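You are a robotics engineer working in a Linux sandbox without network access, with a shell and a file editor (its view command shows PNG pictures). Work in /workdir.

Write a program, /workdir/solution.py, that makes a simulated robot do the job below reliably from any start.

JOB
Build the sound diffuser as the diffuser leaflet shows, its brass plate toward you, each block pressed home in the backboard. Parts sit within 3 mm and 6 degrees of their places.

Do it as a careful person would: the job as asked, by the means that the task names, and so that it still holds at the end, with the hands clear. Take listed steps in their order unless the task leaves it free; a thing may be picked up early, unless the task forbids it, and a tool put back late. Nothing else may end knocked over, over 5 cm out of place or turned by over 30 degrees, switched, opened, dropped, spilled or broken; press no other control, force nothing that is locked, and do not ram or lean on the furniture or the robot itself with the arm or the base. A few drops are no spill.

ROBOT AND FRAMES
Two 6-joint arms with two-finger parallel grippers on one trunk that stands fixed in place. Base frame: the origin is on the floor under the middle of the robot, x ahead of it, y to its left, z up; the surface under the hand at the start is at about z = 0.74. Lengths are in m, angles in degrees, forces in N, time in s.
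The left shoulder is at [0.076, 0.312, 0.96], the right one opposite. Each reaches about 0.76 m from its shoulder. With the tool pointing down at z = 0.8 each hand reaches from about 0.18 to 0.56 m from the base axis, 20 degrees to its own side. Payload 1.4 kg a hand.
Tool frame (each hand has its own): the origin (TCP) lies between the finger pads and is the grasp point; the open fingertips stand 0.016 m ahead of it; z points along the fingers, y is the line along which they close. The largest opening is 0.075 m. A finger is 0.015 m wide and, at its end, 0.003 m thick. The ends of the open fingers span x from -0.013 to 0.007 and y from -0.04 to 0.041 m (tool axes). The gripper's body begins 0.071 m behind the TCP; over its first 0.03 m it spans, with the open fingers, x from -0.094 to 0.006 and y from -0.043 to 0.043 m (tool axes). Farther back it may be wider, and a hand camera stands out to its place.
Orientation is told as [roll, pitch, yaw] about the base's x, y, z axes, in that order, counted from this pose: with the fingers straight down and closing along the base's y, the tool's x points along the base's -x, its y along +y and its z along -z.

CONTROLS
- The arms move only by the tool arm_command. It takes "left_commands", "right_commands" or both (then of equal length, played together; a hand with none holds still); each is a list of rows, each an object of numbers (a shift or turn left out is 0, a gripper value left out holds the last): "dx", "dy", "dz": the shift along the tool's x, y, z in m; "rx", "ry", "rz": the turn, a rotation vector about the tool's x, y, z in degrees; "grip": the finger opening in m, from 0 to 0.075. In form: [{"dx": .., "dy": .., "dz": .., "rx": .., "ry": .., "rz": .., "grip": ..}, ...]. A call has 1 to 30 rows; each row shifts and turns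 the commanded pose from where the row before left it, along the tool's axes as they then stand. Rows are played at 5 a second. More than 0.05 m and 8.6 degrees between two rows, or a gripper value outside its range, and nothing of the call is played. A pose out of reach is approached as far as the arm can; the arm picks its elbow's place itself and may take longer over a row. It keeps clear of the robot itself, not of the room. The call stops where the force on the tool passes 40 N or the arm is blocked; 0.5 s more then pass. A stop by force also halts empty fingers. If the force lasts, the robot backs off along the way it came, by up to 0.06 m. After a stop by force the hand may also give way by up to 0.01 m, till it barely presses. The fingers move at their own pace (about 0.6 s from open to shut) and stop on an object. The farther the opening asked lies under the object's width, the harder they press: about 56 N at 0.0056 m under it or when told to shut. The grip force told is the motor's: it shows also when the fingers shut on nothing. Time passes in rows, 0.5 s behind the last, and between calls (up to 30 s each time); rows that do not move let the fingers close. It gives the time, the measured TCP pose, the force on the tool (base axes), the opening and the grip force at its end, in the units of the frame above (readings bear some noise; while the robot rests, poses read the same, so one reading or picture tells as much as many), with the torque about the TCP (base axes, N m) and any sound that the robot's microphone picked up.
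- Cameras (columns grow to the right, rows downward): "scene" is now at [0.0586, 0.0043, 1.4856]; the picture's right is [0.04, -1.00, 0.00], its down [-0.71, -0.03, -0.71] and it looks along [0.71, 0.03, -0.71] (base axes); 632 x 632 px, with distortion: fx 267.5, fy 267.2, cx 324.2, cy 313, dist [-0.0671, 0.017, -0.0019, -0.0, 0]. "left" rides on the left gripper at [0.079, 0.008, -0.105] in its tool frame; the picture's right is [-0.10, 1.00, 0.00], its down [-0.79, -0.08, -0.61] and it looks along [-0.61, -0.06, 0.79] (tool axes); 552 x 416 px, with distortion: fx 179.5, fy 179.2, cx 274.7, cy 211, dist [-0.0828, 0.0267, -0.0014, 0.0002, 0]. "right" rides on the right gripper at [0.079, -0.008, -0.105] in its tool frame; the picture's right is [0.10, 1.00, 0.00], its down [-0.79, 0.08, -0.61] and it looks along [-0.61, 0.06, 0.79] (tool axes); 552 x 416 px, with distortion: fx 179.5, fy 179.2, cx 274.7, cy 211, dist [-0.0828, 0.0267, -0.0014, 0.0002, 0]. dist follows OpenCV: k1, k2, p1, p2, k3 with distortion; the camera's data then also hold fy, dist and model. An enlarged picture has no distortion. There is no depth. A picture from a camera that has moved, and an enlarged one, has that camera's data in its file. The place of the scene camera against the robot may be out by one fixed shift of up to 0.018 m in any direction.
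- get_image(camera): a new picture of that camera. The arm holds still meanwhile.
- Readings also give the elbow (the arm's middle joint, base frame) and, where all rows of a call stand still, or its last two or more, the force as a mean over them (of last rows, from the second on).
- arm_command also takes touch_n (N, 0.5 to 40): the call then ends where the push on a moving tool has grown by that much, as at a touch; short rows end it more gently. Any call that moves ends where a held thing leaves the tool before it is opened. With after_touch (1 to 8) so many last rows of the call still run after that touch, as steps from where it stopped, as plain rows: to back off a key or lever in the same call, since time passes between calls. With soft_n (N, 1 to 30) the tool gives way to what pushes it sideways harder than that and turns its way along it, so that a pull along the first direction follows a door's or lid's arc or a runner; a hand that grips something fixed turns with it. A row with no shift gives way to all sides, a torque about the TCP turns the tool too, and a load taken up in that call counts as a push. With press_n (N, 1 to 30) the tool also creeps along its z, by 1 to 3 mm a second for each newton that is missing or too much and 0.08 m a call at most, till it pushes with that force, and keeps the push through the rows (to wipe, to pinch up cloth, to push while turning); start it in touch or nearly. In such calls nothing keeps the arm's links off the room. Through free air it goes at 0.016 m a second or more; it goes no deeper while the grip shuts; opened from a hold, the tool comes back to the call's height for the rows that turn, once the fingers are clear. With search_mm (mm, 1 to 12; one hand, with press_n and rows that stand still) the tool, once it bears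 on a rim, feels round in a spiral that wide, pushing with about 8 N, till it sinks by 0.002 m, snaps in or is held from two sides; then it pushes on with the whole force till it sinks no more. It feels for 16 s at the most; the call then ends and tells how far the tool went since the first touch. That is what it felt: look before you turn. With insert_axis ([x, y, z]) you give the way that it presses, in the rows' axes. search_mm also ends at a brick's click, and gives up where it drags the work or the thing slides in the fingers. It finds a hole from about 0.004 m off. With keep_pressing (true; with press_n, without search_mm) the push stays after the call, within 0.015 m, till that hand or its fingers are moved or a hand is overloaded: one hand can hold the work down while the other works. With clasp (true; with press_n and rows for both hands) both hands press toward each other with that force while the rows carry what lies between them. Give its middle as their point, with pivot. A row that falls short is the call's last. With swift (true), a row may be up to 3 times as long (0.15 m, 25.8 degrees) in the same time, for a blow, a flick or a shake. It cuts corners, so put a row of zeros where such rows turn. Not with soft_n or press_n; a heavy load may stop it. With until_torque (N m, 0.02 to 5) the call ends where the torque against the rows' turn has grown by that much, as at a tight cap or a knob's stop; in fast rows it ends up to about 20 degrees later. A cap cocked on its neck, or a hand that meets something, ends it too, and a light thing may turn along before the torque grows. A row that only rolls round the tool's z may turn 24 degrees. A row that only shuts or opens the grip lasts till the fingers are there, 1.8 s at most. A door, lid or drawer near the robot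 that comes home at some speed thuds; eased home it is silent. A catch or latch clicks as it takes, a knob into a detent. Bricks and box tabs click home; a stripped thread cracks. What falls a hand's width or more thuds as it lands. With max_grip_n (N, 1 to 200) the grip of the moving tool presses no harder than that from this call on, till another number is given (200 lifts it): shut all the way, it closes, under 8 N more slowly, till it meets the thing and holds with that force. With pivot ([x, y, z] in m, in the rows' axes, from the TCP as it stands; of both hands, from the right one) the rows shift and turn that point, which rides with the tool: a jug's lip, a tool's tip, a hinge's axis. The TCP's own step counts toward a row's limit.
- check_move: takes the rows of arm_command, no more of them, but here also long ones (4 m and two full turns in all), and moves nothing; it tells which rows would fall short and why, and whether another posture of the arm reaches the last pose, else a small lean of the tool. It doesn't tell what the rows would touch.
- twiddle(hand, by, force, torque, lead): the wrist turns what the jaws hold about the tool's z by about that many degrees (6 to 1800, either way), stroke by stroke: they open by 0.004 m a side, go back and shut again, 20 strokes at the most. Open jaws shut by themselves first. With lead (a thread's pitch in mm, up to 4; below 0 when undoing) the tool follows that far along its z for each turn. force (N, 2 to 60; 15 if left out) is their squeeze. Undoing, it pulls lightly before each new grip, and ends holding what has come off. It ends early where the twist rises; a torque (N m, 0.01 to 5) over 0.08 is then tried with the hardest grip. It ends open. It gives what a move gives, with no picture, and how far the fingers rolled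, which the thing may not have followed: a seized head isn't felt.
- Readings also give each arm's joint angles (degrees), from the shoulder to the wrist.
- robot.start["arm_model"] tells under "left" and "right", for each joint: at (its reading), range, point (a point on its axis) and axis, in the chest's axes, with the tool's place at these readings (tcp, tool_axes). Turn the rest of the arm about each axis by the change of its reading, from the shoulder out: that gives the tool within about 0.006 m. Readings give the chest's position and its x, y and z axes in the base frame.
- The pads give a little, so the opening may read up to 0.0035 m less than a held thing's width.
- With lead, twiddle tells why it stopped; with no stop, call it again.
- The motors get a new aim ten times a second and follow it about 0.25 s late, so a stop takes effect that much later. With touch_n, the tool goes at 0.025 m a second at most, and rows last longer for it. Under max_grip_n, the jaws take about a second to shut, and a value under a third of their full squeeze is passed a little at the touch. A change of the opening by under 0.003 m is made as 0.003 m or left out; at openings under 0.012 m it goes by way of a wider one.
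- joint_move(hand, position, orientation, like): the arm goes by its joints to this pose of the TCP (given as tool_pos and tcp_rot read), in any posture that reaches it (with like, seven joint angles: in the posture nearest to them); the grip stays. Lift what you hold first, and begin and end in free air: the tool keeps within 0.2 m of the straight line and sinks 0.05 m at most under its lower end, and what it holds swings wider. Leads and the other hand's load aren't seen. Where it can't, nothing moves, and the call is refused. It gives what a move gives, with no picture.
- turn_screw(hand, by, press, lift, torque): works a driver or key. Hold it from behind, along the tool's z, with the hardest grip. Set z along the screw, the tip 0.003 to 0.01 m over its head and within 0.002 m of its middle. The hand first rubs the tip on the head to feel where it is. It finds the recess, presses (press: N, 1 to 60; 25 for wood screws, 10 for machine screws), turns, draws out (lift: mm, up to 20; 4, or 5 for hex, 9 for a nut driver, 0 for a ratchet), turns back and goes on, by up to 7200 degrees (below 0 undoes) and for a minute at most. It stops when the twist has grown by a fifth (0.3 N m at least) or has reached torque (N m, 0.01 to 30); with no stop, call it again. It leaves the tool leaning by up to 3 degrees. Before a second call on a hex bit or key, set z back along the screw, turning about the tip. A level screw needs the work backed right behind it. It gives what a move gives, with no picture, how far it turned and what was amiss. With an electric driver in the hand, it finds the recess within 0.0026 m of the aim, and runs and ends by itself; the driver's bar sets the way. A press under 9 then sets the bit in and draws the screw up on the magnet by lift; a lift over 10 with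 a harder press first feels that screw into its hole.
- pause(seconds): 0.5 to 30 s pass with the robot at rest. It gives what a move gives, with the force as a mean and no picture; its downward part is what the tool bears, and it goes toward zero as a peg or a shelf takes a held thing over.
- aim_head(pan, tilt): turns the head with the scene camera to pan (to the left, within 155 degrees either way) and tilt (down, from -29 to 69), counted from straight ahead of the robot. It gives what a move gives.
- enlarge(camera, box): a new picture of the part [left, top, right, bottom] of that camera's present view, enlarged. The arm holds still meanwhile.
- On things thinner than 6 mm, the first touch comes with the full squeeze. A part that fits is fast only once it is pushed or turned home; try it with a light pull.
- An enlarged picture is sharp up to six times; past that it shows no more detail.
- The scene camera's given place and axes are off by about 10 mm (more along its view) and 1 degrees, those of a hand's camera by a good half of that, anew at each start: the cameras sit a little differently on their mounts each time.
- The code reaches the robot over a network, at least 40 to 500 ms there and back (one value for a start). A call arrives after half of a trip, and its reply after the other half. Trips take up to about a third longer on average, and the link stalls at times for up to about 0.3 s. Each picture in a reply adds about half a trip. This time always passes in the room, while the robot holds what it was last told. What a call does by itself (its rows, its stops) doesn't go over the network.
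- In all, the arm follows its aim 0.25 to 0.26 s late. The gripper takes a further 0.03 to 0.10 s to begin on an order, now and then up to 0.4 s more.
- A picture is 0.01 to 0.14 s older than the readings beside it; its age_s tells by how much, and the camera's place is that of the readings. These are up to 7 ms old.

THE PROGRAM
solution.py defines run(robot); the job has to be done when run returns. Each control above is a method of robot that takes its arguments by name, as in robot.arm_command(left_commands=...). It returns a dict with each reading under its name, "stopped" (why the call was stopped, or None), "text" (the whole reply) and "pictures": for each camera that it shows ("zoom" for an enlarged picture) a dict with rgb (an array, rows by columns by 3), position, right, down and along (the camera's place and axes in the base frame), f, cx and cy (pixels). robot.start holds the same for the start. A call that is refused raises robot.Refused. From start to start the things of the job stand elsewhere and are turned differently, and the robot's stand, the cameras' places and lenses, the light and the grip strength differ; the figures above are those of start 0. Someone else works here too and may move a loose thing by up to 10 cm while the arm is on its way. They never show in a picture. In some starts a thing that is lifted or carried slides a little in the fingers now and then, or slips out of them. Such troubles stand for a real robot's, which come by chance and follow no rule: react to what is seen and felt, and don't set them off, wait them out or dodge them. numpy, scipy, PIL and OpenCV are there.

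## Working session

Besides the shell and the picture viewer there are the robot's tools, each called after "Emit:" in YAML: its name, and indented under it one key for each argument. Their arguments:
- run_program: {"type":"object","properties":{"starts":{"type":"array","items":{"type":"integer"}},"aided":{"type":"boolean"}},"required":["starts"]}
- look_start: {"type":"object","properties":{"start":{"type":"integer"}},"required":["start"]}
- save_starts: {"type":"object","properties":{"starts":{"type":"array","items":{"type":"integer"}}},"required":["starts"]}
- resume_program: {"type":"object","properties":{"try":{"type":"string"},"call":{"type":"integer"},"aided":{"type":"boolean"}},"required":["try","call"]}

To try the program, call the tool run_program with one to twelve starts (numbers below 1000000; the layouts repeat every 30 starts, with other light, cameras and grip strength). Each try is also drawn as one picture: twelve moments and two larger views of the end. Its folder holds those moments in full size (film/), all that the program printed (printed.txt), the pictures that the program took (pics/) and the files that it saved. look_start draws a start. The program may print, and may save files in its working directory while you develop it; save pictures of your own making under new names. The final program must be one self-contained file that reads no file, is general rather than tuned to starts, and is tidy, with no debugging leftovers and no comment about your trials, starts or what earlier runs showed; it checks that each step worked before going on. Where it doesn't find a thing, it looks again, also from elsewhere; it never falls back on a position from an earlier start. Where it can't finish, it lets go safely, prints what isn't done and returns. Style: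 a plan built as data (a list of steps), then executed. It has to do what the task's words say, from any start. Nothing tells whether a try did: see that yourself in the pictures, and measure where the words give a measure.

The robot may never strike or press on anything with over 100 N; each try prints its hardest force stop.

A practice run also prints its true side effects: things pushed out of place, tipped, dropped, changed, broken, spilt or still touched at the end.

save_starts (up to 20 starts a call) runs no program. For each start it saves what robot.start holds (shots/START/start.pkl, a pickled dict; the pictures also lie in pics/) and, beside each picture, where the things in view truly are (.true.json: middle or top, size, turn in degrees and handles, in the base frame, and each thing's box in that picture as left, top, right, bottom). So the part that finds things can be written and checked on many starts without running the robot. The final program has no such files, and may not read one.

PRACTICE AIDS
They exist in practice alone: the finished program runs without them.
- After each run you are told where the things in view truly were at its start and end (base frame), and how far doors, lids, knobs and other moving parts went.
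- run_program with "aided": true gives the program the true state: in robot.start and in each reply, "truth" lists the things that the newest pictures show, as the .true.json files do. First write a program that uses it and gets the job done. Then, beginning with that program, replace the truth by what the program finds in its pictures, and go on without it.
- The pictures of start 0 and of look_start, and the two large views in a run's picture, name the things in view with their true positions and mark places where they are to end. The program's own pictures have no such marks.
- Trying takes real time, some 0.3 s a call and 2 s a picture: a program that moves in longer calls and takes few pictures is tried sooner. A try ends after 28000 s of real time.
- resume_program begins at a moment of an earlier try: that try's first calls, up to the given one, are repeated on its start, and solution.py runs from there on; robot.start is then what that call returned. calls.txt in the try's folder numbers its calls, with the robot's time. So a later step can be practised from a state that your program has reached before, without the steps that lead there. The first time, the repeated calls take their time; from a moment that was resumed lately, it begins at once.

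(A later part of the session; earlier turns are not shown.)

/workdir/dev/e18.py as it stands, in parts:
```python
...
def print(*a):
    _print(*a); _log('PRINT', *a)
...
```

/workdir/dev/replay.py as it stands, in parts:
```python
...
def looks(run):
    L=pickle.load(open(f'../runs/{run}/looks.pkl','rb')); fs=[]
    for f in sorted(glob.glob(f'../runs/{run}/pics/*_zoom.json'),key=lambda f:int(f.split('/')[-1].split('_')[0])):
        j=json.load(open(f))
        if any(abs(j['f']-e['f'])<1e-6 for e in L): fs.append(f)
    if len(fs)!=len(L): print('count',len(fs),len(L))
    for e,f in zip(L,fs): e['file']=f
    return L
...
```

```bash
cd /workdir/dev; export OMP_NUM_THREADS=1 OPENBLAS_NUM_THREADS=1; ./build.sh; cat p4_survey.py | sed -n '/^# -.*finding\|^ATTITUDES\|^def attitudes\|^UPRIGHT/,$p' | head -175; python3 - <<'E'
from replay import *
L=looks('038_start74')
print([ (e['n'], e['file'].split('/')[-1]) for e in L if 290<e['n']<310])
E
ls ../runs/038_start74/pics | grep zoom.png | awk -F_ '$1>280' | head -20; grep -n "^29[0-9] " ../runs/038_start74/calls.txt
```

```text
# ---------------------------------------------------------------- finding the things

# How many times brighter than the backboard's top each wood is in red, green and blue: facing up, facing sideways.
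WOOD = {"short": ((3.1, 3.1, 2.2), (1.56, 1.32, 0.78)), "medium": ((2.25, 0.89, 0.81), (1.24, 0.37, 0.23)),
        "tall": ((2.5, 1.85, 1.02), (1.35, 0.85, 0.28)), "extra tall": ((1.09, 0.63, 0.58), (0.62, 0.33, 0.19))}
WOOD_SPREAD = ((0.22, 0.16, 0.24), (0.55, 0.28, 0.40))
# The tones that the leaflet's plan view prints for each kind, and for no block, against their mean.
INK = {"short": (0.62, -0.31, 0.08), "medium": (-0.29, 0.57, -0.22), "tall": (0.16, -0.03, 0.38),
       "extra tall": (-0.55, 0.01, -0.26), None: (-0.59, -0.39, -0.40)}
ALL_CELLS = list(itertools.product(range(ROWS), range(COLUMNS)))
# The ways in which a block's body can stand, lean or lie, about 15 degrees apart.
ATTITUDES = np.array([Rotation.from_euler("ZYZ", [heading, tilt, roll], degrees=True).as_matrix()
                      for tilt, step in ((0, 360), (15, 45), (30, 30), (45, 20), (60, 18), (75, 15), (90, 10))
                      for heading in range(0, 360 if tilt < 90 else 180, step) for roll in range(0, 90, 15)])
UPRIGHT = ATTITUDES[:6]
# The ratings from which a find counts as a block, and from which it is worth a closer look.
SURE, FAINT = 0.5, 0.35


def tone(rgb):
    """Brightness, red over green and green over blue, as logarithms."""
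    return np.log(np.minimum(rgb, 255) + 4.0) @ np.array([[1 / 3, 1, 0], [1 / 3, -1, 1], [1 / 3, 0, -1]])


def board_colour(view, board, solids):
    """The colour of the backboard's top, from the bare strips round and between the sockets."""
    points = board.pose.apply([[x, y, 0] for x in np.array([-1.5, -0.5, 0.5, 1.62]) * PITCH
                               for y in np.linspace(-0.112, 0.112, 17)])
    seen = view.holds(view.project(points)) & ~hidden(view.camera.p, points, solids)
    return np.median(view.colours(points[seen][None])[0], axis=0) if seen.any() else None


def wood_match(colours, kind, sideways, reference):
    """How well colours agree with a face of that kind of block (0 to 1); gloss can throw them far off."""
    miss = (tone(colours) - tone(reference * WOOD[kind][sideways])) / WOOD_SPREAD[sideways]
    return 1 / (1 + np.sum(miss ** 2, axis=-1) ** 1.5 / 12)


def colour_support(view, block, solids, reference):
    """How well the parts of the block's faces that show have the block's colour."""
    low, high = block_extent(block.kind)
    shares = np.array(list(itertools.product((0.2, 0.5, 0.8), repeat=3)))
    points, sideways = [], []
    for axis, end in itertools.product(range(3), (0, 1)):
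        face = shares[shares[:, axis] == 0.5]
        face[:, axis] = end
        face, normal = block.pose.apply(low + face * (high - low)), block.pose.R[:, axis] * (2 * end - 1)
        sight = view.camera.p - face.mean(axis=0)
        if normal @ sight > 0.2 * np.linalg.norm(sight):
            points.append(face)
            sideways += [normal[2] < 0.6] * len(face)
    points, sideways = np.concatenate(points), np.array(sideways)
    seen = view.holds(view.project(points)) & ~hidden(view.camera.p, points, solids)
    colours = view.colours(points[None])[0]
    match = np.where(sideways, *(wood_match(colours, block.kind, side, reference) for side in (1, 0)))
    return match[seen].sum() / max(seen.sum(), 1)


def edge_agreement(view, block, solids):
    """For each point on the block's edges that should show, how clearly the picture has an edge there."""
    points = edge_points(view, block, solids + solids_of([block]))
    return find_edges(view, *projected_edges(view, block.pose, points)[1:], 1.5)[1] if len(points) else np.zeros(0)


def without_edges(view, bodies, solids):
    """The view with the edges of these bodies wiped out."""
    keep = np.ones(view.rgb.shape[:2], np.float32)
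    for body in bodies:
        _, pixels, normals, _ = projected_edges(view, body.pose, edge_points(view, body, solids))
        along = 0.8 * view.spacing * normals[:, ::-1] * [1, -1]
        cv2.polylines(keep, np.stack([pixels - along, pixels + along], axis=1).round().astype(np.int32), False, 0, 4)
    rest, keep = copy.copy(view), cv2.GaussianBlur(keep, (0, 0), 1.0)[..., None]
    rest.gx, rest.gy, rest.maps = view.gx * keep, view.gy * keep, {}
    return rest


def overlaps(block, boxes):
    inner = block.pose.apply(box_corners(*(block_extent(block.kind) + [[0.008], [-0.008]])))
    inner = np.vstack([inner, (inner + block.middle) / 2])
    return any(box.distance(inner).min() < 0 for box in boxes)


class Search:
    """Looks in one picture for blocks among the bodies that are known."""

    def __init__(self, view, known, hiding, reference):
        self.view, self.reference = view, reference
        self.solids = solids_of(known) + hiding
        self.rest = without_edges(view, known, self.solids)
        self.relief = Relief([box for body in known if not isinstance(body, Block) for box in body.boxes()], 0)

    def template_support(self, kind, attitudes, spots, maps, colour):
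        """How well a block in each attitude fits with its middle at each of the spots, which lie close together."""
        view, (width, height) = self.view, self.view.size
        low, high = block_extent(kind) - HEIGHTS[kind] / 2 * Z
        edges = np.repeat(box_edges(low, high), 4, axis=0)
        spans = edges[:, 1] - edges[:, 0]
        points, spans, one_face, other_face, inner = (vectors @ attitudes.transpose(0, 2, 1) for vectors in (
            edges[:, 0] + np.tile([0.15, 0.38, 0.62, 0.85], 12)[:, None] * spans, spans, edges[:, 2], edges[:, 3],
            box_corners(low / 2, high / 2)))
        pixel = spots.mean(axis=0)
        ground = min(self.relief.under(view.ground_point(pixel, FLOOR_Z + 0.03)), FLOOR_Z + BOARD[2])
        rise = np.abs(attitudes[:, 2]) @ high + TENON * (attitudes[:, 2, 2] > 0.95)
        middles = view.ground_point(pixel, ground + rise)[:, None]
        pixels, sight = view.project(middles + points), view.camera.p - middles - points
        along = view.project(middles + points + 0.01 * spans) - pixels
        weights = np.linalg.norm(along, axis=-1) ** 0.5 * (np.maximum((sight * one_face).sum(axis=-1),
                                                                      (sight * other_face).sum(axis=-1)) > 0)
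        layers = np.round(np.arctan2(along[..., 0], -along[..., 1]) * 8 / np.pi).astype(int) % 8 * width * height

        def under(image, places, offset=0):
            steps = offset + np.round(places - pixel).astype(int) @ [1, width]
            return image.take((spots @ [1, width])[:, None, None] + steps, mode="clip")

        edge = np.einsum("sap,ap->sa", under(maps, pixels, layers), np.float32(weights / weights.sum(axis=1)[:, None]))
        return edge * (0.5 + 0.5 * under(colour, view.project(middles + inner)).mean(axis=-1))

    def proposals(self, kind, attitudes, within, count):
        """The likeliest pixels and attitudes for a block of the kind, among the places that pass the test."""
        view = self.view
        side = view.f * SIDE / np.linalg.norm(view.ground_point(view.size / 2, FLOOR_Z + SIDE) - view.camera.p)
        stride, maps = max(int(side / 11), 2), self.rest.edge_maps(round(max(side / 16, 1.5), 1))
        colour = np.float32(np.maximum(*(wood_match(view.rgb, kind, face, self.reference) for face in (0, 1))))
        promise = (cv2.blur(cv2.dilate(maps.max(axis=0), np.ones((2 * stride,) * 2)), (int(1.5 * side),) * 2)
                   * cv2.blur(0.4 + colour, (int(side / 2),) * 2))
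        spots = np.argwhere(promise[::stride, ::stride] > 0.06)[:, ::-1] * stride
        spots = spots[within(view.ground_point(spots, FLOOR_Z + 0.03))]
        spots = spots[np.argsort(-promise[spots[:, 1], spots[:, 0]])[:3_000_000 // len(attitudes)]]
        tiles = spots // int(2 * side) @ [1, 1000]
        scores, flat = np.zeros((len(spots), len(attitudes))), is_flat(attitudes)
        for tile in set(tiles):
            scores[tiles == tile] = self.template_support(kind, attitudes, spots[tiles == tile], maps, colour)
        scores *= np.where(flat, 1.15, 1)
        for _ in range(count if len(spots) else 0):
            spot, way = np.unravel_index(scores.argmax(), scores.shape)
            yield spots[spot], attitudes[way]
            apart = np.linalg.norm(spots - spots[spot], axis=1) / side
            alike = np.abs(attitudes.transpose(0, 2, 1) @ attitudes[way])[:, ::2].max(axis=2).min(axis=1) > 0.93
            alike &= np.abs(attitudes[:, :, 2] @ attitudes[way][:, 2]) > 0.93
            scores[np.ix_(apart < 0.4, alike & (flat <= flat[way]))] = 0
            scores[apart < 1] *= 0.93

    def rested(self, block, level):
        """Slides the block along the line of sight till it rests at the level; tells if something bears it there."""
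        sight = block.middle - self.view.camera.p
        block.pose = block.pose.shifted(sight * (level - block.corners()[:, 2].min()) / sight[2])
        feet = block.corners()[block.corners()[:, 2] < level + 0.006]
        feet = np.vstack([feet + share * (block.middle - feet) for share in (0, 0.2, 0.6)])
        return np.any(np.abs(self.relief.under(feet) - level) < 0.003)

    def fitted(self, block):
        freedom = spread(0.005, 0, 0, 8) if is_flat(block.pose.R) else spread(0.005, 0.004, 8, 8)
        fit(self.view, FIXED, [(block, freedom)], lambda: self.solids + solids_of([block]), narrowing(4))
        return block

    def likelier(self, ends):
        """Of one body with its tenon at either end, the one that the picture shows."""
        return max(ends, key=lambda end: np.sum(edge_agreement(self.view, end, self.solids) - 0.4))

    def near(self, block):
        """A block like this one, close by and either way round, that fits the picture best."""
        ends = [Block(block.kind, block.pose), block.turned_over()]
        for end in ends:
            pose = end.pose.shifted((block.corners()[:, 2].min() - end.corners()[:, 2].min()) * Z)
            pose_search(self.view, end, self.solids, [pose], grid(0.0121, 0.0015))
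            self.fitted(end)
        return self.likelier(ends)

    def candidates(self, kind, attitudes, within, count):
        """The proposals fitted to the picture, each on all that could bear it, with its tenon at the likelier end."""
        view = self.view
        for pixel, attitude in self.proposals(kind, attitudes, within, count):
            beneath = view.ground_point(pixel, np.arange(FLOOR_Z, OVER_ALL, 0.01))[:, None] + grid(0.031, 0.03)
            for level in np.unique(self.relief.under(beneath)):
                shoulder = view.ground_point(pixel, level) - attitude[:, 2] * HEIGHTS[kind] / 2
[(294, '334_zoom.json'), (296, '337_zoom.json'), (298, '339_zoom.json'), (303, '344_zoom.json'), (308, '349_zoom.json')]
281_zoom.png
283_zoom.png
285_zoom.png
289_zoom.png
295_zoom.png
297_zoom.png
303_zoom.png
305_zoom.png
307_zoom.png
309_zoom.png
311_zoom.png
313_zoom.png
321_zoom.png
323_zoom.png
330_zoom.png
331_zoom.png
332_zoom.png
334_zoom.png
337_zoom.png
339_zoom.png
290:290 438.4 s enlarge
291:291 438.9 s enlarge
292:292 439.1 s enlarge
293:293 446.0 s arm_command
294:294 446.2 s enlarge
295:295 453.4 s arm_command
296:296 453.5 s enlarge
297:297 455.8 s arm_command
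298:298 456.0 s enlarge
299:299 457.9 s arm_command
```

```bash
cd /workdir; ls; ls dev; wc -l dev/p*.py
```

```text
dev
log.txt
pics
runs
shots
solution.py
start0
S.py
a1.py
a2.py
a3.py
a4.py
a5.py
an34.py
an35.py
build.sh
cand0.pkl
cand1.pkl
creep.py
data.py
dd.py
e1.py
e10.py
e11.py
e12.py
e12x.py
e13.py
e14.py
e15.py
e16.py
e17.py
e18.py
e2.py
e3.py
e4.py
e5.py
e6.py
e7.py
e8.py
e9.py
explib.py
explib2.py
f1.py
f2.py
f2_0.txt
f2_1.txt
f3.py
found0.pkl
found1.pkl
g1.py
g2.py
g3.py
g4.py
g5.py
g6.py
g7.py
h1.py
h2.py
h3.py
h4.py
h5.py
held_a.pkl
held_b.pkl
k1.py
k2.py
k3.py
kin.py
land.py
log.txt
m1.py
m10.py
m2.py
m3.py
m4.py
m5.py
m6.py
m7.py
m8.py
m9.py
mont.py
o1.txt
o2.txt
old
p1_base.py
p2_fit.py
p3_hand_vision.py
p4_survey.py
p5_arm.py
p6_plan.py
p7_a_scene.py
p7_b_planner.py
p7_c_job.py
r1.py
r2.py
r3.py
r4.py
replay.py
res.pkl
seq.py
show.sh
stat.py
t1.py
t10.py
t11.py
t12.py
t13.py
t14.py
t15.py
t2.py
t3.py
t4.py
t5.py
t6.py
t7.py
t8.py
t9.py
tail.py
tips.py
tips2.py
v021
v024
v029
v031
v034
v035
v038
viz.py
x1.py
x1b.py
x2.py
x3.py
x4.py
   244 dev/p1_base.py
   217 dev/p2_fit.py
   107 dev/p3_hand_vision.py
   267 dev/p4_survey.py
   261 dev/p5_arm.py
   160 dev/p6_plan.py
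   231 dev/p7_a_scene.py
   249 dev/p7_b_planner.py
   334 dev/p7_c_job.py
  2070 total
```

```bash
cd /workdir/dev; cat p7_a_scene.py
```

```text
# ---------------------------------------------------------------- what is where

WORK_MIDDLE = np.array([0.55, 0.0, FLOOR_Z])
# Ever wider searches for a hand's true pose: a shift along x, the most swing, the rolls, how many poses to fit,
# and the support that ends the search.
HAND_SEARCHES = [(0, 2.5, (0,), 1, 0.66)] + [(shift, 11, (-6, -3, 0, 3, 6), 3, 0.8) for shift in (0, -0.022, 0.022)]


class Scene:
    """The design and the things on the table, as the cameras have shown them."""

    def __init__(self, link):
        self.head, self.arms = Head(link), link.arms
        self.design, self.board, self.tray, self.leaflet, self.loose = {}, None, None, None, []
        self.reference, self.refuted = None, []

    def bodies(self, without=None):
        return [body for body in [self.board, self.tray] + self.loose if body and body is not without]

    def obstacles(self, without=None):
        fixed = [ROBOT_BODY, self.leaflet] if self.leaflet else [ROBOT_BODY]
        return fixed + [box for body in self.bodies(without) for box in body.boxes()]

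    def having(self, blocks):
        """The scene as it would be with just these loose blocks."""
        scene = copy.copy(self)
        scene.loose = blocks
        return scene

    def lacking(self):
        """How many blocks of each kind the design needs beyond those that are seated, held or found."""
        known = list(self.board.seated.values()) + [block.kind for block in self.loose]
        known += [arm.held.kind for arm in self.arms if arm.held]
        return Counter(self.design.values()) - Counter(known)

    def read_leaflet(self):
        for pan, tilt in ((0, 55), (25, 45), (-25, 45)):
            self.head.aim(pan, tilt)
            view = self.head.view(WORK_MIDDLE @ turn(-np.radians(pan) * Z), 0.62)
            found = read_plan_view(view)
            if found:
                foot = view.ground_point(found[1][2:].mean(axis=0), TABLE_Z + 0.02)
                closer = read_plan_view(self.head.view(foot + 0.04 * Z, 0.16))
                if closer and closer[0] == found[0]:
                    self.design = closer[0]
                    self.leaflet = Box(upright(*foot, 0), np.array([0, -0.1, -0.02]), np.array([0.1, 0.3, 0.25]))
                    return self.head.aim(0, 55) if pan else None
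        raise Trouble("the leaflet's view from above was not found")

    def find_board(self, view):
        board = Board(IDENTITY, self.design)
        board.seated = self.board.seated if self.board else {}
        searches = [(WORK_MIDDLE + (BOARD[2] + 0.001) * Z, (0.2, 0.3), np.radians(yaws))
                    for yaws in (range(-12, 13, 4), range(-44, 45, 4))]
        if self.board:
            searches.insert(0, (self.board.pose.p, 0.012, [self.board.pose.yaw]))
        for middle, reach, yaws in searches:
            pose_search(view, board, [], [upright(*middle, yaw) for yaw in yaws], grid(reach, 0.004))
            rig = view.rig
            if support_of(fit(view, FIXED if self.board else spread(0, 0.012, 0, 0), [(board, spread(0.01, 0, 0, 2))],
                              lambda: solids_of([board]), narrowing(3))) > 0.6:
                self.board = board
                return
            view.rig = rig
        raise Trouble("the backboard was not found with its plate toward the robot")

    def find_tray(self, view):
        """Finds the tray round the backboard; the two together also tell how the head camera sits."""
        self.tray = Tray(IDENTITY)
        yaws = self.board.pose.yaw + np.radians(range(-12, 13))
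        poses = [upright(*self.board.pose.p[:2], FLOOR_Z, yaw) for yaw in yaws]
        pose_search(view, self.tray, solids_of([self.board]), poses, grid((0.1, 0.26), 0.004))
        bodies = self.bodies()
        fit(view, spread(0.01, 0.012, 1, 0), [(body, spread(0.02, 0, 0, 3)) for body in bodies],
            lambda: solids_of(bodies), narrowing(3))
        self.head.note_sighting(view)

    def hands(self):
        """The solids of the grippers and of what they hold."""
        return ([solid for arm in self.arms for solid in gripper_solids(arm.tool, arm.gap)]
                + solids_of([arm.load() for arm in self.arms if arm.held]))

    def near_tray(self, points):
        area = Box(self.tray.pose, np.array([-0.4, -0.5, -1]), np.array([0.15, 0.5, 1]))
        return (area.distance(points) < 0) & (self.leaflet.distance(points) > 0.015)

    def in_sockets(self, kind):
        """The ways in which a block of the kind could stand in a free socket."""
        return [Block(kind, self.board.seat(cell).shifted(height * Z)) for cell in self.design
                if cell not in self.board.seated for height in (0.001, 0.005, 0.009)]

    def find_loose(self, views, attitudes=ATTITUDES, like=None, least=SURE):
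        """Adds the lacking blocks that the views show, or only one that is about where the given block was."""
        def within(points):
            return self.near_tray(points) & (np.linalg.norm(points - like.middle, axis=-1) < 0.07 if like else True)

        found = True
        while found and self.lacking():
            wanted, candidates = Counter([like.kind]) if like else self.lacking(), []
            for view in views:
                search = Search(view, self.bodies(), self.hands(), self.reference)
                blocks = [search.near(like)] if like else []
                for kind, count in wanted.items():
                    blocks += [*search.candidates(kind, attitudes, within, 20 + 4 * count), *self.in_sockets(kind)]
                candidates += [(block, search) for block in blocks]
            found = best_blocks(candidates, wanted, self.obstacles() + (self.refuted if least < SURE else []), least)
            self.loose += found
            if like:
                break

    def still_there(self, view, block):
        """Whether the head's picture shows the block where it was, or cannot tell."""
        around, twin = solids_of(self.bodies(without=block)) + self.hands(), Block(block.kind, block.pose)
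        (count, support), = fit(view, FIXED, [(twin, spread(0.003, 0, 0, 3))], lambda: around + solids_of([twin]),
                                narrowing(2))
        return not block.doubted and (count < 8 or support > 0.65)

    def survey(self):
        """Finds the backboard and the loose blocks, with both hands out of the head's view."""
        view = self.head.view(WORK_MIDDLE, 0.62)
        self.find_board(view)
        if not self.tray:
            self.find_tray(view)
            self.reference = board_colour(view, self.board, solids_of(self.bodies()))
            self.find_loose([view], UPRIGHT)
            for block in self.loose:
                block.examined = True
        else:
            self.loose = [block for block in self.loose if self.still_there(view, block)]
        for back in (0, 0.24):
            if self.lacking():
                self.find_loose(self.close_views(back))

    def close_views(self, back):
        return [self.head.view(self.tray.pose.apply([-back, aside, 0]), 0.32) for aside in (0.24, -0.24)]

    def add_faint_finds(self):
        """Adds what is only faintly like a lacking block, for a hand's camera to confirm or refute."""
        count = len(self.loose)
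        if self.lacking():
            self.find_loose(self.close_views(0.1), least=FAINT)
        for block in self.loose[count:]:
            block.faint = True

    def check_diffuser(self):
        view = self.head.view(self.board.pose.p + 0.03 * Z, 0.2)
        self.find_board(view)
        blocks = self.board.blocks()
        for (row, column), block in zip(self.board.seated, blocks):
            edges = edge_agreement(view, block, solids_of(other for other in blocks if other is not block))
            if len(edges) >= 10 and edges.mean() < 0.35:
                raise Trouble(f"the {block.name} of row {row + 1}, column {column + 1} does not show in its place")

    def seen_by_hand(self, arm, view):
        """All that can hide an edge from the hand's camera."""
        held = [arm.load(view.rig)] if arm.held else []
        return solids_of([self.board] + self.loose + held) + gripper_solids(view.rig, arm.gap)

    def match(self, arm, view, wide):
        """Moves the view's rig and the loose blocks to where the picture shows them; tells how each body agrees."""
        bodies, solids = [self.board] + self.loose, functools.partial(self.seen_by_hand, arm, view)
        starts, guess = [body.pose for body in bodies], view.rig
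        movers = [(self.board, FIXED)] + [
            (block, spread(0.002, 0, 0, 1.5) if is_flat(block.pose.R) else spread(0.003, 0.003, 3, 3))
            for block in self.loose]
        tries = []
        for shift, reach, rolls, count, enough in HAND_SEARCHES[wide:]:
            view.rig = guess.shifted(shift * X)
            for rig in swing_search(view, bodies, solids(), reach, rolls)[:count]:
                view.rig = rig
                results = fit(view, spread(0.012, 0.012, 3, 3), movers, solids, narrowing(10))
                tries.append((support_of(results), view.rig, [body.pose for body in bodies], results))
                for body, pose in zip(bodies, starts):
                    body.pose = pose
            support, view.rig, poses, results = max(tries, key=lambda entry: entry[0])
            if support > enough:
                break
        if support < 0.5:
            view.rig = guess
            raise Trouble(f"the {arm.hand} hand's picture does not show the things where they were")
        results = dict(zip(bodies, results))
        for body, pose in zip(bodies, poses):
            if results[body][1] > 0.55:
                body.pose = pose
            elif results[body][0] >= 10 and body is not self.board:
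                results[body] = max(results[body], look_nearby(view, body, solids), key=lambda result: result[1])
        return results

    def place_hand(self, arm, view, target, wide):
        """Matches the hand's picture, and makes sure that the target and all that shows well are where they were."""
        for wide in (False, True)[wide:]:
            astray = [body for body, (count, support) in self.match(arm, view, wide).items()
                      if (count >= 10 and support < 0.45 if body is target else count >= 20 and support < 0.35
                          and not body.doubted)]
            if not astray:
                return
        astray[0].doubted = True
        raise Trouble(f"the {astray[0].name} is not where it was")

    def check_load(self, arm, view):
        """Corrects how the block lies in the fingers."""
        around = solids_of([self.board] + self.loose) + gripper_solids(view.rig, arm.gap)
        pose, support = locate_held(view, arm.held, around)
        arm.held.doubted = support < 0.4
        if support > 0.5:
            arm.held.pose = pose

    def look(self, arm, target=None, wide=False):
        """Corrects the tool's pose, the things near it and the held block from a picture of the hand's camera."""
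        view = arm.view()
        solids = self.seen_by_hand(arm, view)
        if target or sum(len(edge_points(view, body, solids)) for body in [self.board] + self.loose) > 60:
            self.place_hand(arm, view, target, wide)
            arm.note_sighting(view.rig)
        if arm.held:
            self.check_load(arm, view)
        return view

    def examine(self, arm, block):
        """Finds the block anew with the hand's camera, which shows better than the head's how it lies."""
        self.loose.remove(block)
        count = len(self.loose)
        self.find_loose([self.look(arm)], like=block)
        if len(self.loose) == count and block.faint:
            self.refuted.append(block.boxes()[0])
        elif len(self.loose) == count:
            self.loose.append(block)
        for found in self.loose[count:]:
            found.examined, found.put_down = True, block.put_down
```

```bash
cd /workdir/dev; cat p7_b_planner.py
```

```text
# ---------------------------------------------------------------- choosing blocks, hands and grips

STANDING = [turn(np.radians(yaw) * Z) for yaw in range(0, 360, 30)]
LYING = [turn(yaw * Z) @ turn(pitch * Y) for yaw in (0, np.pi) for pitch in (-np.pi / 2, np.pi / 2)]
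# What it costs to move a block that is in the way, or to lay one down before it can be stood up.
DETOUR = 8.0
# The point, in the tool's axes, about which the hand's camera sees a whole block clear of the fingers.
IN_FULL_VIEW = np.array([0.016, 0, 0.15])


@dataclass
class Take:
    """How an arm is to take a block: the block's pose with the chosen sides along y, and the tool's pose in that.

    The block goes to its socket, or else to a free spot on the table about as far to the left as near says.
    """
    arm: Arm
    block: Block
    pose: Pose
    grip: Pose
    cost: float
    opening: float = OPEN
    near: float = None

    @property
    def tool(self):
        return self.pose @ self.grip


@dataclass
class Place:
    """Where a block is to be let go, and how it will then rest."""
    release: Pose
    rest: Pose
    cost: float


@dataclass
class Viewpoint:
    arm: Arm
    tool: Pose
    cost: float


def cheapest(options):
    return min(filter(None, options), key=lambda option: option.cost, default=None)


class Planner:
    def __init__(self, scene, failures=None):
        self.scene, self.arms, self.failures = scene, scene.arms, [] if failures is None else failures

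    def alone(self, block):
        return Planner(self.scene.having([block]), self.failures)

    @contextlib.contextmanager
    def attempt(self, tool):
        """Notes the tool's pose as one to be shunned if what is done there ends in trouble."""
        self.failures.append(tool)
        yield
        self.failures.pop()

    def failure_cost(self, tool):
        """What it costs that an attempt has failed before with the tool at about this pose."""
        return 10 * sum(np.linalg.norm(failed.twist_to(tool) / np.repeat([0.025, 0.25], 3)) < 1
                        for failed in self.failures)

    def way_is_open(self, arm, block, grip, start, goal):
        """Whether the arm can carry the block in that grip from the one pose to the other."""
        points = np.vstack([gripper_points(SIDE, arm.side), block_points(Block(block.kind, grip.inverse()))])
        way = route(start @ grip, goal @ grip, points, Relief(self.scene.obstacles(block), CLEAR + 0.005))
        return np.isfinite(arm.strain(way)).all()

    def viewpoint(self, block):
        """The arm, and the pose of its tool, whose camera shows the whole block with the least in the way."""
        solids, points = solids_of(self.scene.bodies(without=block)), block_points(block)
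        tools = [leaning(block.middle, tilt, np.radians(yaw)) @ Pose(np.eye(3), -IN_FULL_VIEW)
                 for tilt in (-20, -5, 10, 25, 40) for yaw in range(-60, 61, 30)]
        tools = [tool.shifted(max(OVER_ALL - tool.p[2], 0) * Z) for tool in tools
                 if Relief([ROBOT_BODY], CLEAR).lift(tool.apply(gripper_points(WIDE_OPEN, 0))) < 0]
        costs = [awkwardness(tool) + 2 * (tool.R[0, 2] < 0) + self.failure_cost(tool) for tool in tools]
        return cheapest(Viewpoint(arm, tool, cost + 20 * hidden((tool @ arm.mount).p, points, solids).mean())
                        for arm in self.arms for tool, cost in zip(tools, arm.strain(tools) + costs) if cost < np.inf)

    # ------------------------------------------------------------ to the socket

    def take_for(self, kind, cell):
        """The way to take a standing block for the cell, such that the other cells of this kind can be served too."""
        scene, board = self.scene, self.scene.board
        cells = [other for other, wanted in scene.design.items() if wanted == kind and other not in board.seated]
        blocks = [block for block in scene.loose if block.kind == kind and block.standing]
        blocks = [block for block in blocks if board.bears(block)][:1] or blocks
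        if not blocks or overlaps(Block(kind, board.seat(cell)), scene.obstacles(without=blocks[0])):
            return None
        grips, grip_costs = top_grips(kind)
        room = Room(scene.obstacles(without=blocks[0] if len(blocks) == 1 else None))
        place = np.array([room.costs(arm, kind, [(board.seat(other), grip) for other in cells for grip in grips])
                          for arm in self.arms]).reshape(2, len(cells), 1, 1, len(grips))
        pick = np.zeros((2, 1, len(blocks), 4, len(grips)))
        for k, block in enumerate(blocks):
            room = Room(scene.obstacles(without=block))
            pairs = list(itertools.product([quarter_turns(block.pose, count) for count in range(4)], grips))
            extra = [4 * pose.yaw ** 2 + self.failure_cost(pose @ grip) for pose, grip in pairs]
            for a, arm in enumerate(self.arms):
                pick[a, 0, k] = (room.costs(arm, kind, pairs) + extra).reshape(4, -1)
        costs = place + pick + grip_costs
        rows, columns = linear_sum_assignment(np.minimum(costs.min(axis=(0, 3, 4)), 100))
        matched = np.arange(len(blocks)) == dict(zip(rows, columns)).get(cells.index(cell))
        own = costs[:, cells.index(cell)]
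        for flat in np.argsort(own + 50 * ~matched[:, None, None], axis=None)[:np.isfinite(own).sum()]:
            a, k, count, g = np.unravel_index(flat, own.shape)
            pose = quarter_turns(blocks[k].pose, count)
            if self.way_is_open(self.arms[a], blocks[k], grips[g], pose, board.seat(cell)):
                return Take(self.arms[a], blocks[k], pose, grips[g], own[a, k, count, g])
        return None

    def grip_serves(self, arm, cell):
        """Whether the block, as it now lies in the fingers, can be brought home in the cell."""
        grip = arm.held.pose.inverse()
        tool = self.scene.board.seat(cell) @ grip
        return (arm.held.kind == self.scene.design[cell] and not arm.held.doubted and slant(tool) < MOST_SLANT + 4
                and grip.p[2] < arm.held.height + 0.008 and arm.reaches([tool, tool.shifted(0.04 * Z)])
                and Relief(self.scene.obstacles(), -0.002).lift(tool.apply(gripper_points(SIDE, arm.side))) <= 0)

    # ------------------------------------------------------------ to the table

    def takes(self, block, near):
        """The ways to take a block, however it lies.

        Where there is no room to come square to the block, the hand comes askew, and shutting it turns the block.
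        """
        room, others = Room(self.scene.obstacles()), self.scene.obstacles(without=block)
        grips = list(zip(*side_grips(block.kind)))
        approaches = [(0, Z, OPEN + 0.004, 0), (0, Z, WIDE_OPEN, 1.5)]
        for way in (-1, 1):
            approaches += [(15 * way, block.pose.R[:, 2], OPEN + 0.004, 6), (20 * way, Z, WIDE_OPEN, 9)]
        for skew, axis, opening, extra in approaches:
            options = []
            for count, (grip, cost) in itertools.product(range(4), grips):
                pose = quarter_turns(block.pose, count)
                tool = (pose @ grip).nudged(np.r_[0, 0, 0, np.radians(skew) * axis])
                if slant(tool) >= MOST_SLANT or skew and overlaps(Block(block.kind, tool @ grip.inverse()), others):
                    continue
                cost += extra + awkwardness(tool) + self.failure_cost(tool)
                options.append((pose, pose.inverse() @ tool, cost))
            for arm in self.arms:
                costs = room.costs(arm, block.kind, [option[:2] for option in options], opening)
                yield from (Take(arm, block, pose, grip, cost + more, opening, near)
                            for (pose, grip, cost), more in zip(options, costs) if np.isfinite(more))

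    def ways_down(self, arm, tool, held, ways):
        """Those of the ways to rest that a block in this hold can be let go in, with all their costs but the spot's."""
        points, grip = gripper_points(OPEN + 0.008, arm.side), held.inverse()
        return [Place(release, rest, cost + awkwardness(there) + 0.5 * np.sum(tool.twist_to(there)[3:] ** 2))
                for rest, release, cost in ways for there in [release @ grip]
                if slant(there) < MOST_SLANT + 20 and there.p[2] + (points @ there.R[2]).min() > 0.003]

    def places(self, arm, block, tool, held, ways, near):
        """Places for a block in that hold on the free table in front of the tray, the best first."""
        others = [box for other in self.scene.loose if other is not block for box in other.boxes()]
        spots = [spot for spot in self.scene.tray.pose.apply(grid((0, 0.5), 0.06) - [TRAY[0] / 2 + 0.06, 0, TRAY[2]])
                 if abs(spot[1]) < 0.47 and all(box.distance(spot + 0.02 * Z) > 0.05 for box in others)]
        places = sorted((Place(way.release.shifted(spot), way.rest.shifted(spot), way.cost + 12 * abs(spot[1] - near))
                         for way in self.ways_down(arm, tool, held, ways) for spot in spots),
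                        key=lambda place: place.cost)[:200]
        costs = Room(self.scene.obstacles(without=block)).costs(
            arm, block.kind, [(place.release, held.inverse()) for place in places], OPEN + 0.008)
        costs += [place.cost + self.failure_cost(place.release @ held.inverse()) for place in places]
        best = {}
        for k in np.argsort(costs)[:np.isfinite(costs).sum()]:
            best.setdefault((*places[k].rest.p.round(3), *places[k].rest.R[:, 2].round(1)), k)
        for k in list(best.values())[:12]:
            if self.way_is_open(arm, block, held.inverse(), tool @ held, places[k].release):
                yield replace(places[k], cost=costs[k])

    def cost_to_stand(self, kind, rest, near):
        """What it would cost to stand up a block that has been laid down like this."""
        block = Block(kind, rest)
        block.put_down = True
        take = Planner(self.scene.having(self.scene.loose + [block]), self.failures).take_to_move(block, near)
        return take.cost if take else 100

    def place_for(self, arm, near):
        """Where to put the held block: standing if that can be done, else lying, else just as it is held."""
        block, as_held = arm.load(), [attitude @ arm.load().pose.R for attitude in STANDING]
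        for attitudes in (STANDING, LYING, as_held):
            aside = 0.2 * arm.side if attitudes is LYING else near
            places = self.places(arm, block, arm.tool, arm.held.pose, ways_to_rest(block.kind, attitudes), aside)
            if attitudes is LYING:
                places = [replace(place, cost=place.cost + self.cost_to_stand(block.kind, place.rest, near))
                          for place in itertools.islice(places, 8)]
            place = cheapest(places)
            if place:
                return place
        raise Trouble(f"there is no place to put the {block.name} down")

    def take_to_move(self, block, near):
        """The way to take the block so as to stand it up in the open, or to lay it where that can be done next."""
        takes, best = sorted(self.takes(block, near), key=lambda take: take.cost)[:150], None
        holds = [(take, squared_up(take.grip.inverse())) for take in takes]
        for attitudes, extra in ((STANDING, 0), (LYING, DETOUR))[:1 if block.standing or block.put_down else 2]:
            ways = list(ways_to_rest(block.kind, attitudes))
            bounds = [take.cost + extra + min([way.cost for way in self.ways_down(take.arm, take.tool, held, ways)],
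                                              default=np.inf) for take, held in holds]
            for k in np.argsort(bounds)[:20]:
                take, held = holds[k]
                if bounds[k] + 1 >= (best.cost if best else np.inf):
                    break
                place = next(self.places(take.arm, block, take.tool, held, ways, near), None)
                best = cheapest([best, place and replace(take, cost=take.cost + extra + place.cost)])
        return best

    # ------------------------------------------------------------ what comes first

    def hindrances(self, take, *poses):
        """The loose blocks that would be in the open hand's way with the taken block at any of the poses."""
        points = np.vstack([(pose @ take.grip).apply(gripper_points(take.opening, take.arm.side)) for pose in poses])
        return [block for block in self.scene.loose
                if block is not take.block and Relief(block.boxes(), 0.003).lift(points) > 0]

    def take_to_clear(self, block, near=None, depth=2):
        """The way to move the block to the table, by default well out of the way; or first one that hems it in."""
        near = np.copysign(0.45, block.pose.p[1]) if near is None else near
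        take = self.take_to_move(block, near)
        free = self.alone(block).take_to_move(block, near) if depth else None
        if free and not (take and take.cost < free.cost + DETOUR):
            first = cheapest(self.take_to_clear(other, None, depth - 1) for other in self.hindrances(free, free.pose))
            return cheapest([take, first])
        return take

    def next_take(self, kind, cell):
        """The block to take next: one for the cell, unless something has to be set right or out of the way first."""
        board, loose = self.scene.board, self.scene.loose
        wanted, seat = [block for block in loose if block.kind == kind], board.seat(cell)
        for block in loose:
            if not block.standing if block in wanted else board.bears(block):
                first = self.take_to_clear(block, seat.p[1] if block in wanted else None)
                if first:
                    return first
        take, firsts = self.take_for(kind, cell), []
        for block in [take.block] if take else [block for block in wanted if block.standing]:
            free = self.alone(block).take_for(kind, cell)
            if take and not (free and take.cost > free.cost + DETOUR):
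                return take
            firsts += [self.take_to_clear(other) for other in self.hindrances(free, free.pose, seat)] if free else []
            firsts += [] if block.put_down else [self.take_to_clear(block, seat.p[1])]
        return cheapest(firsts + [take])
```

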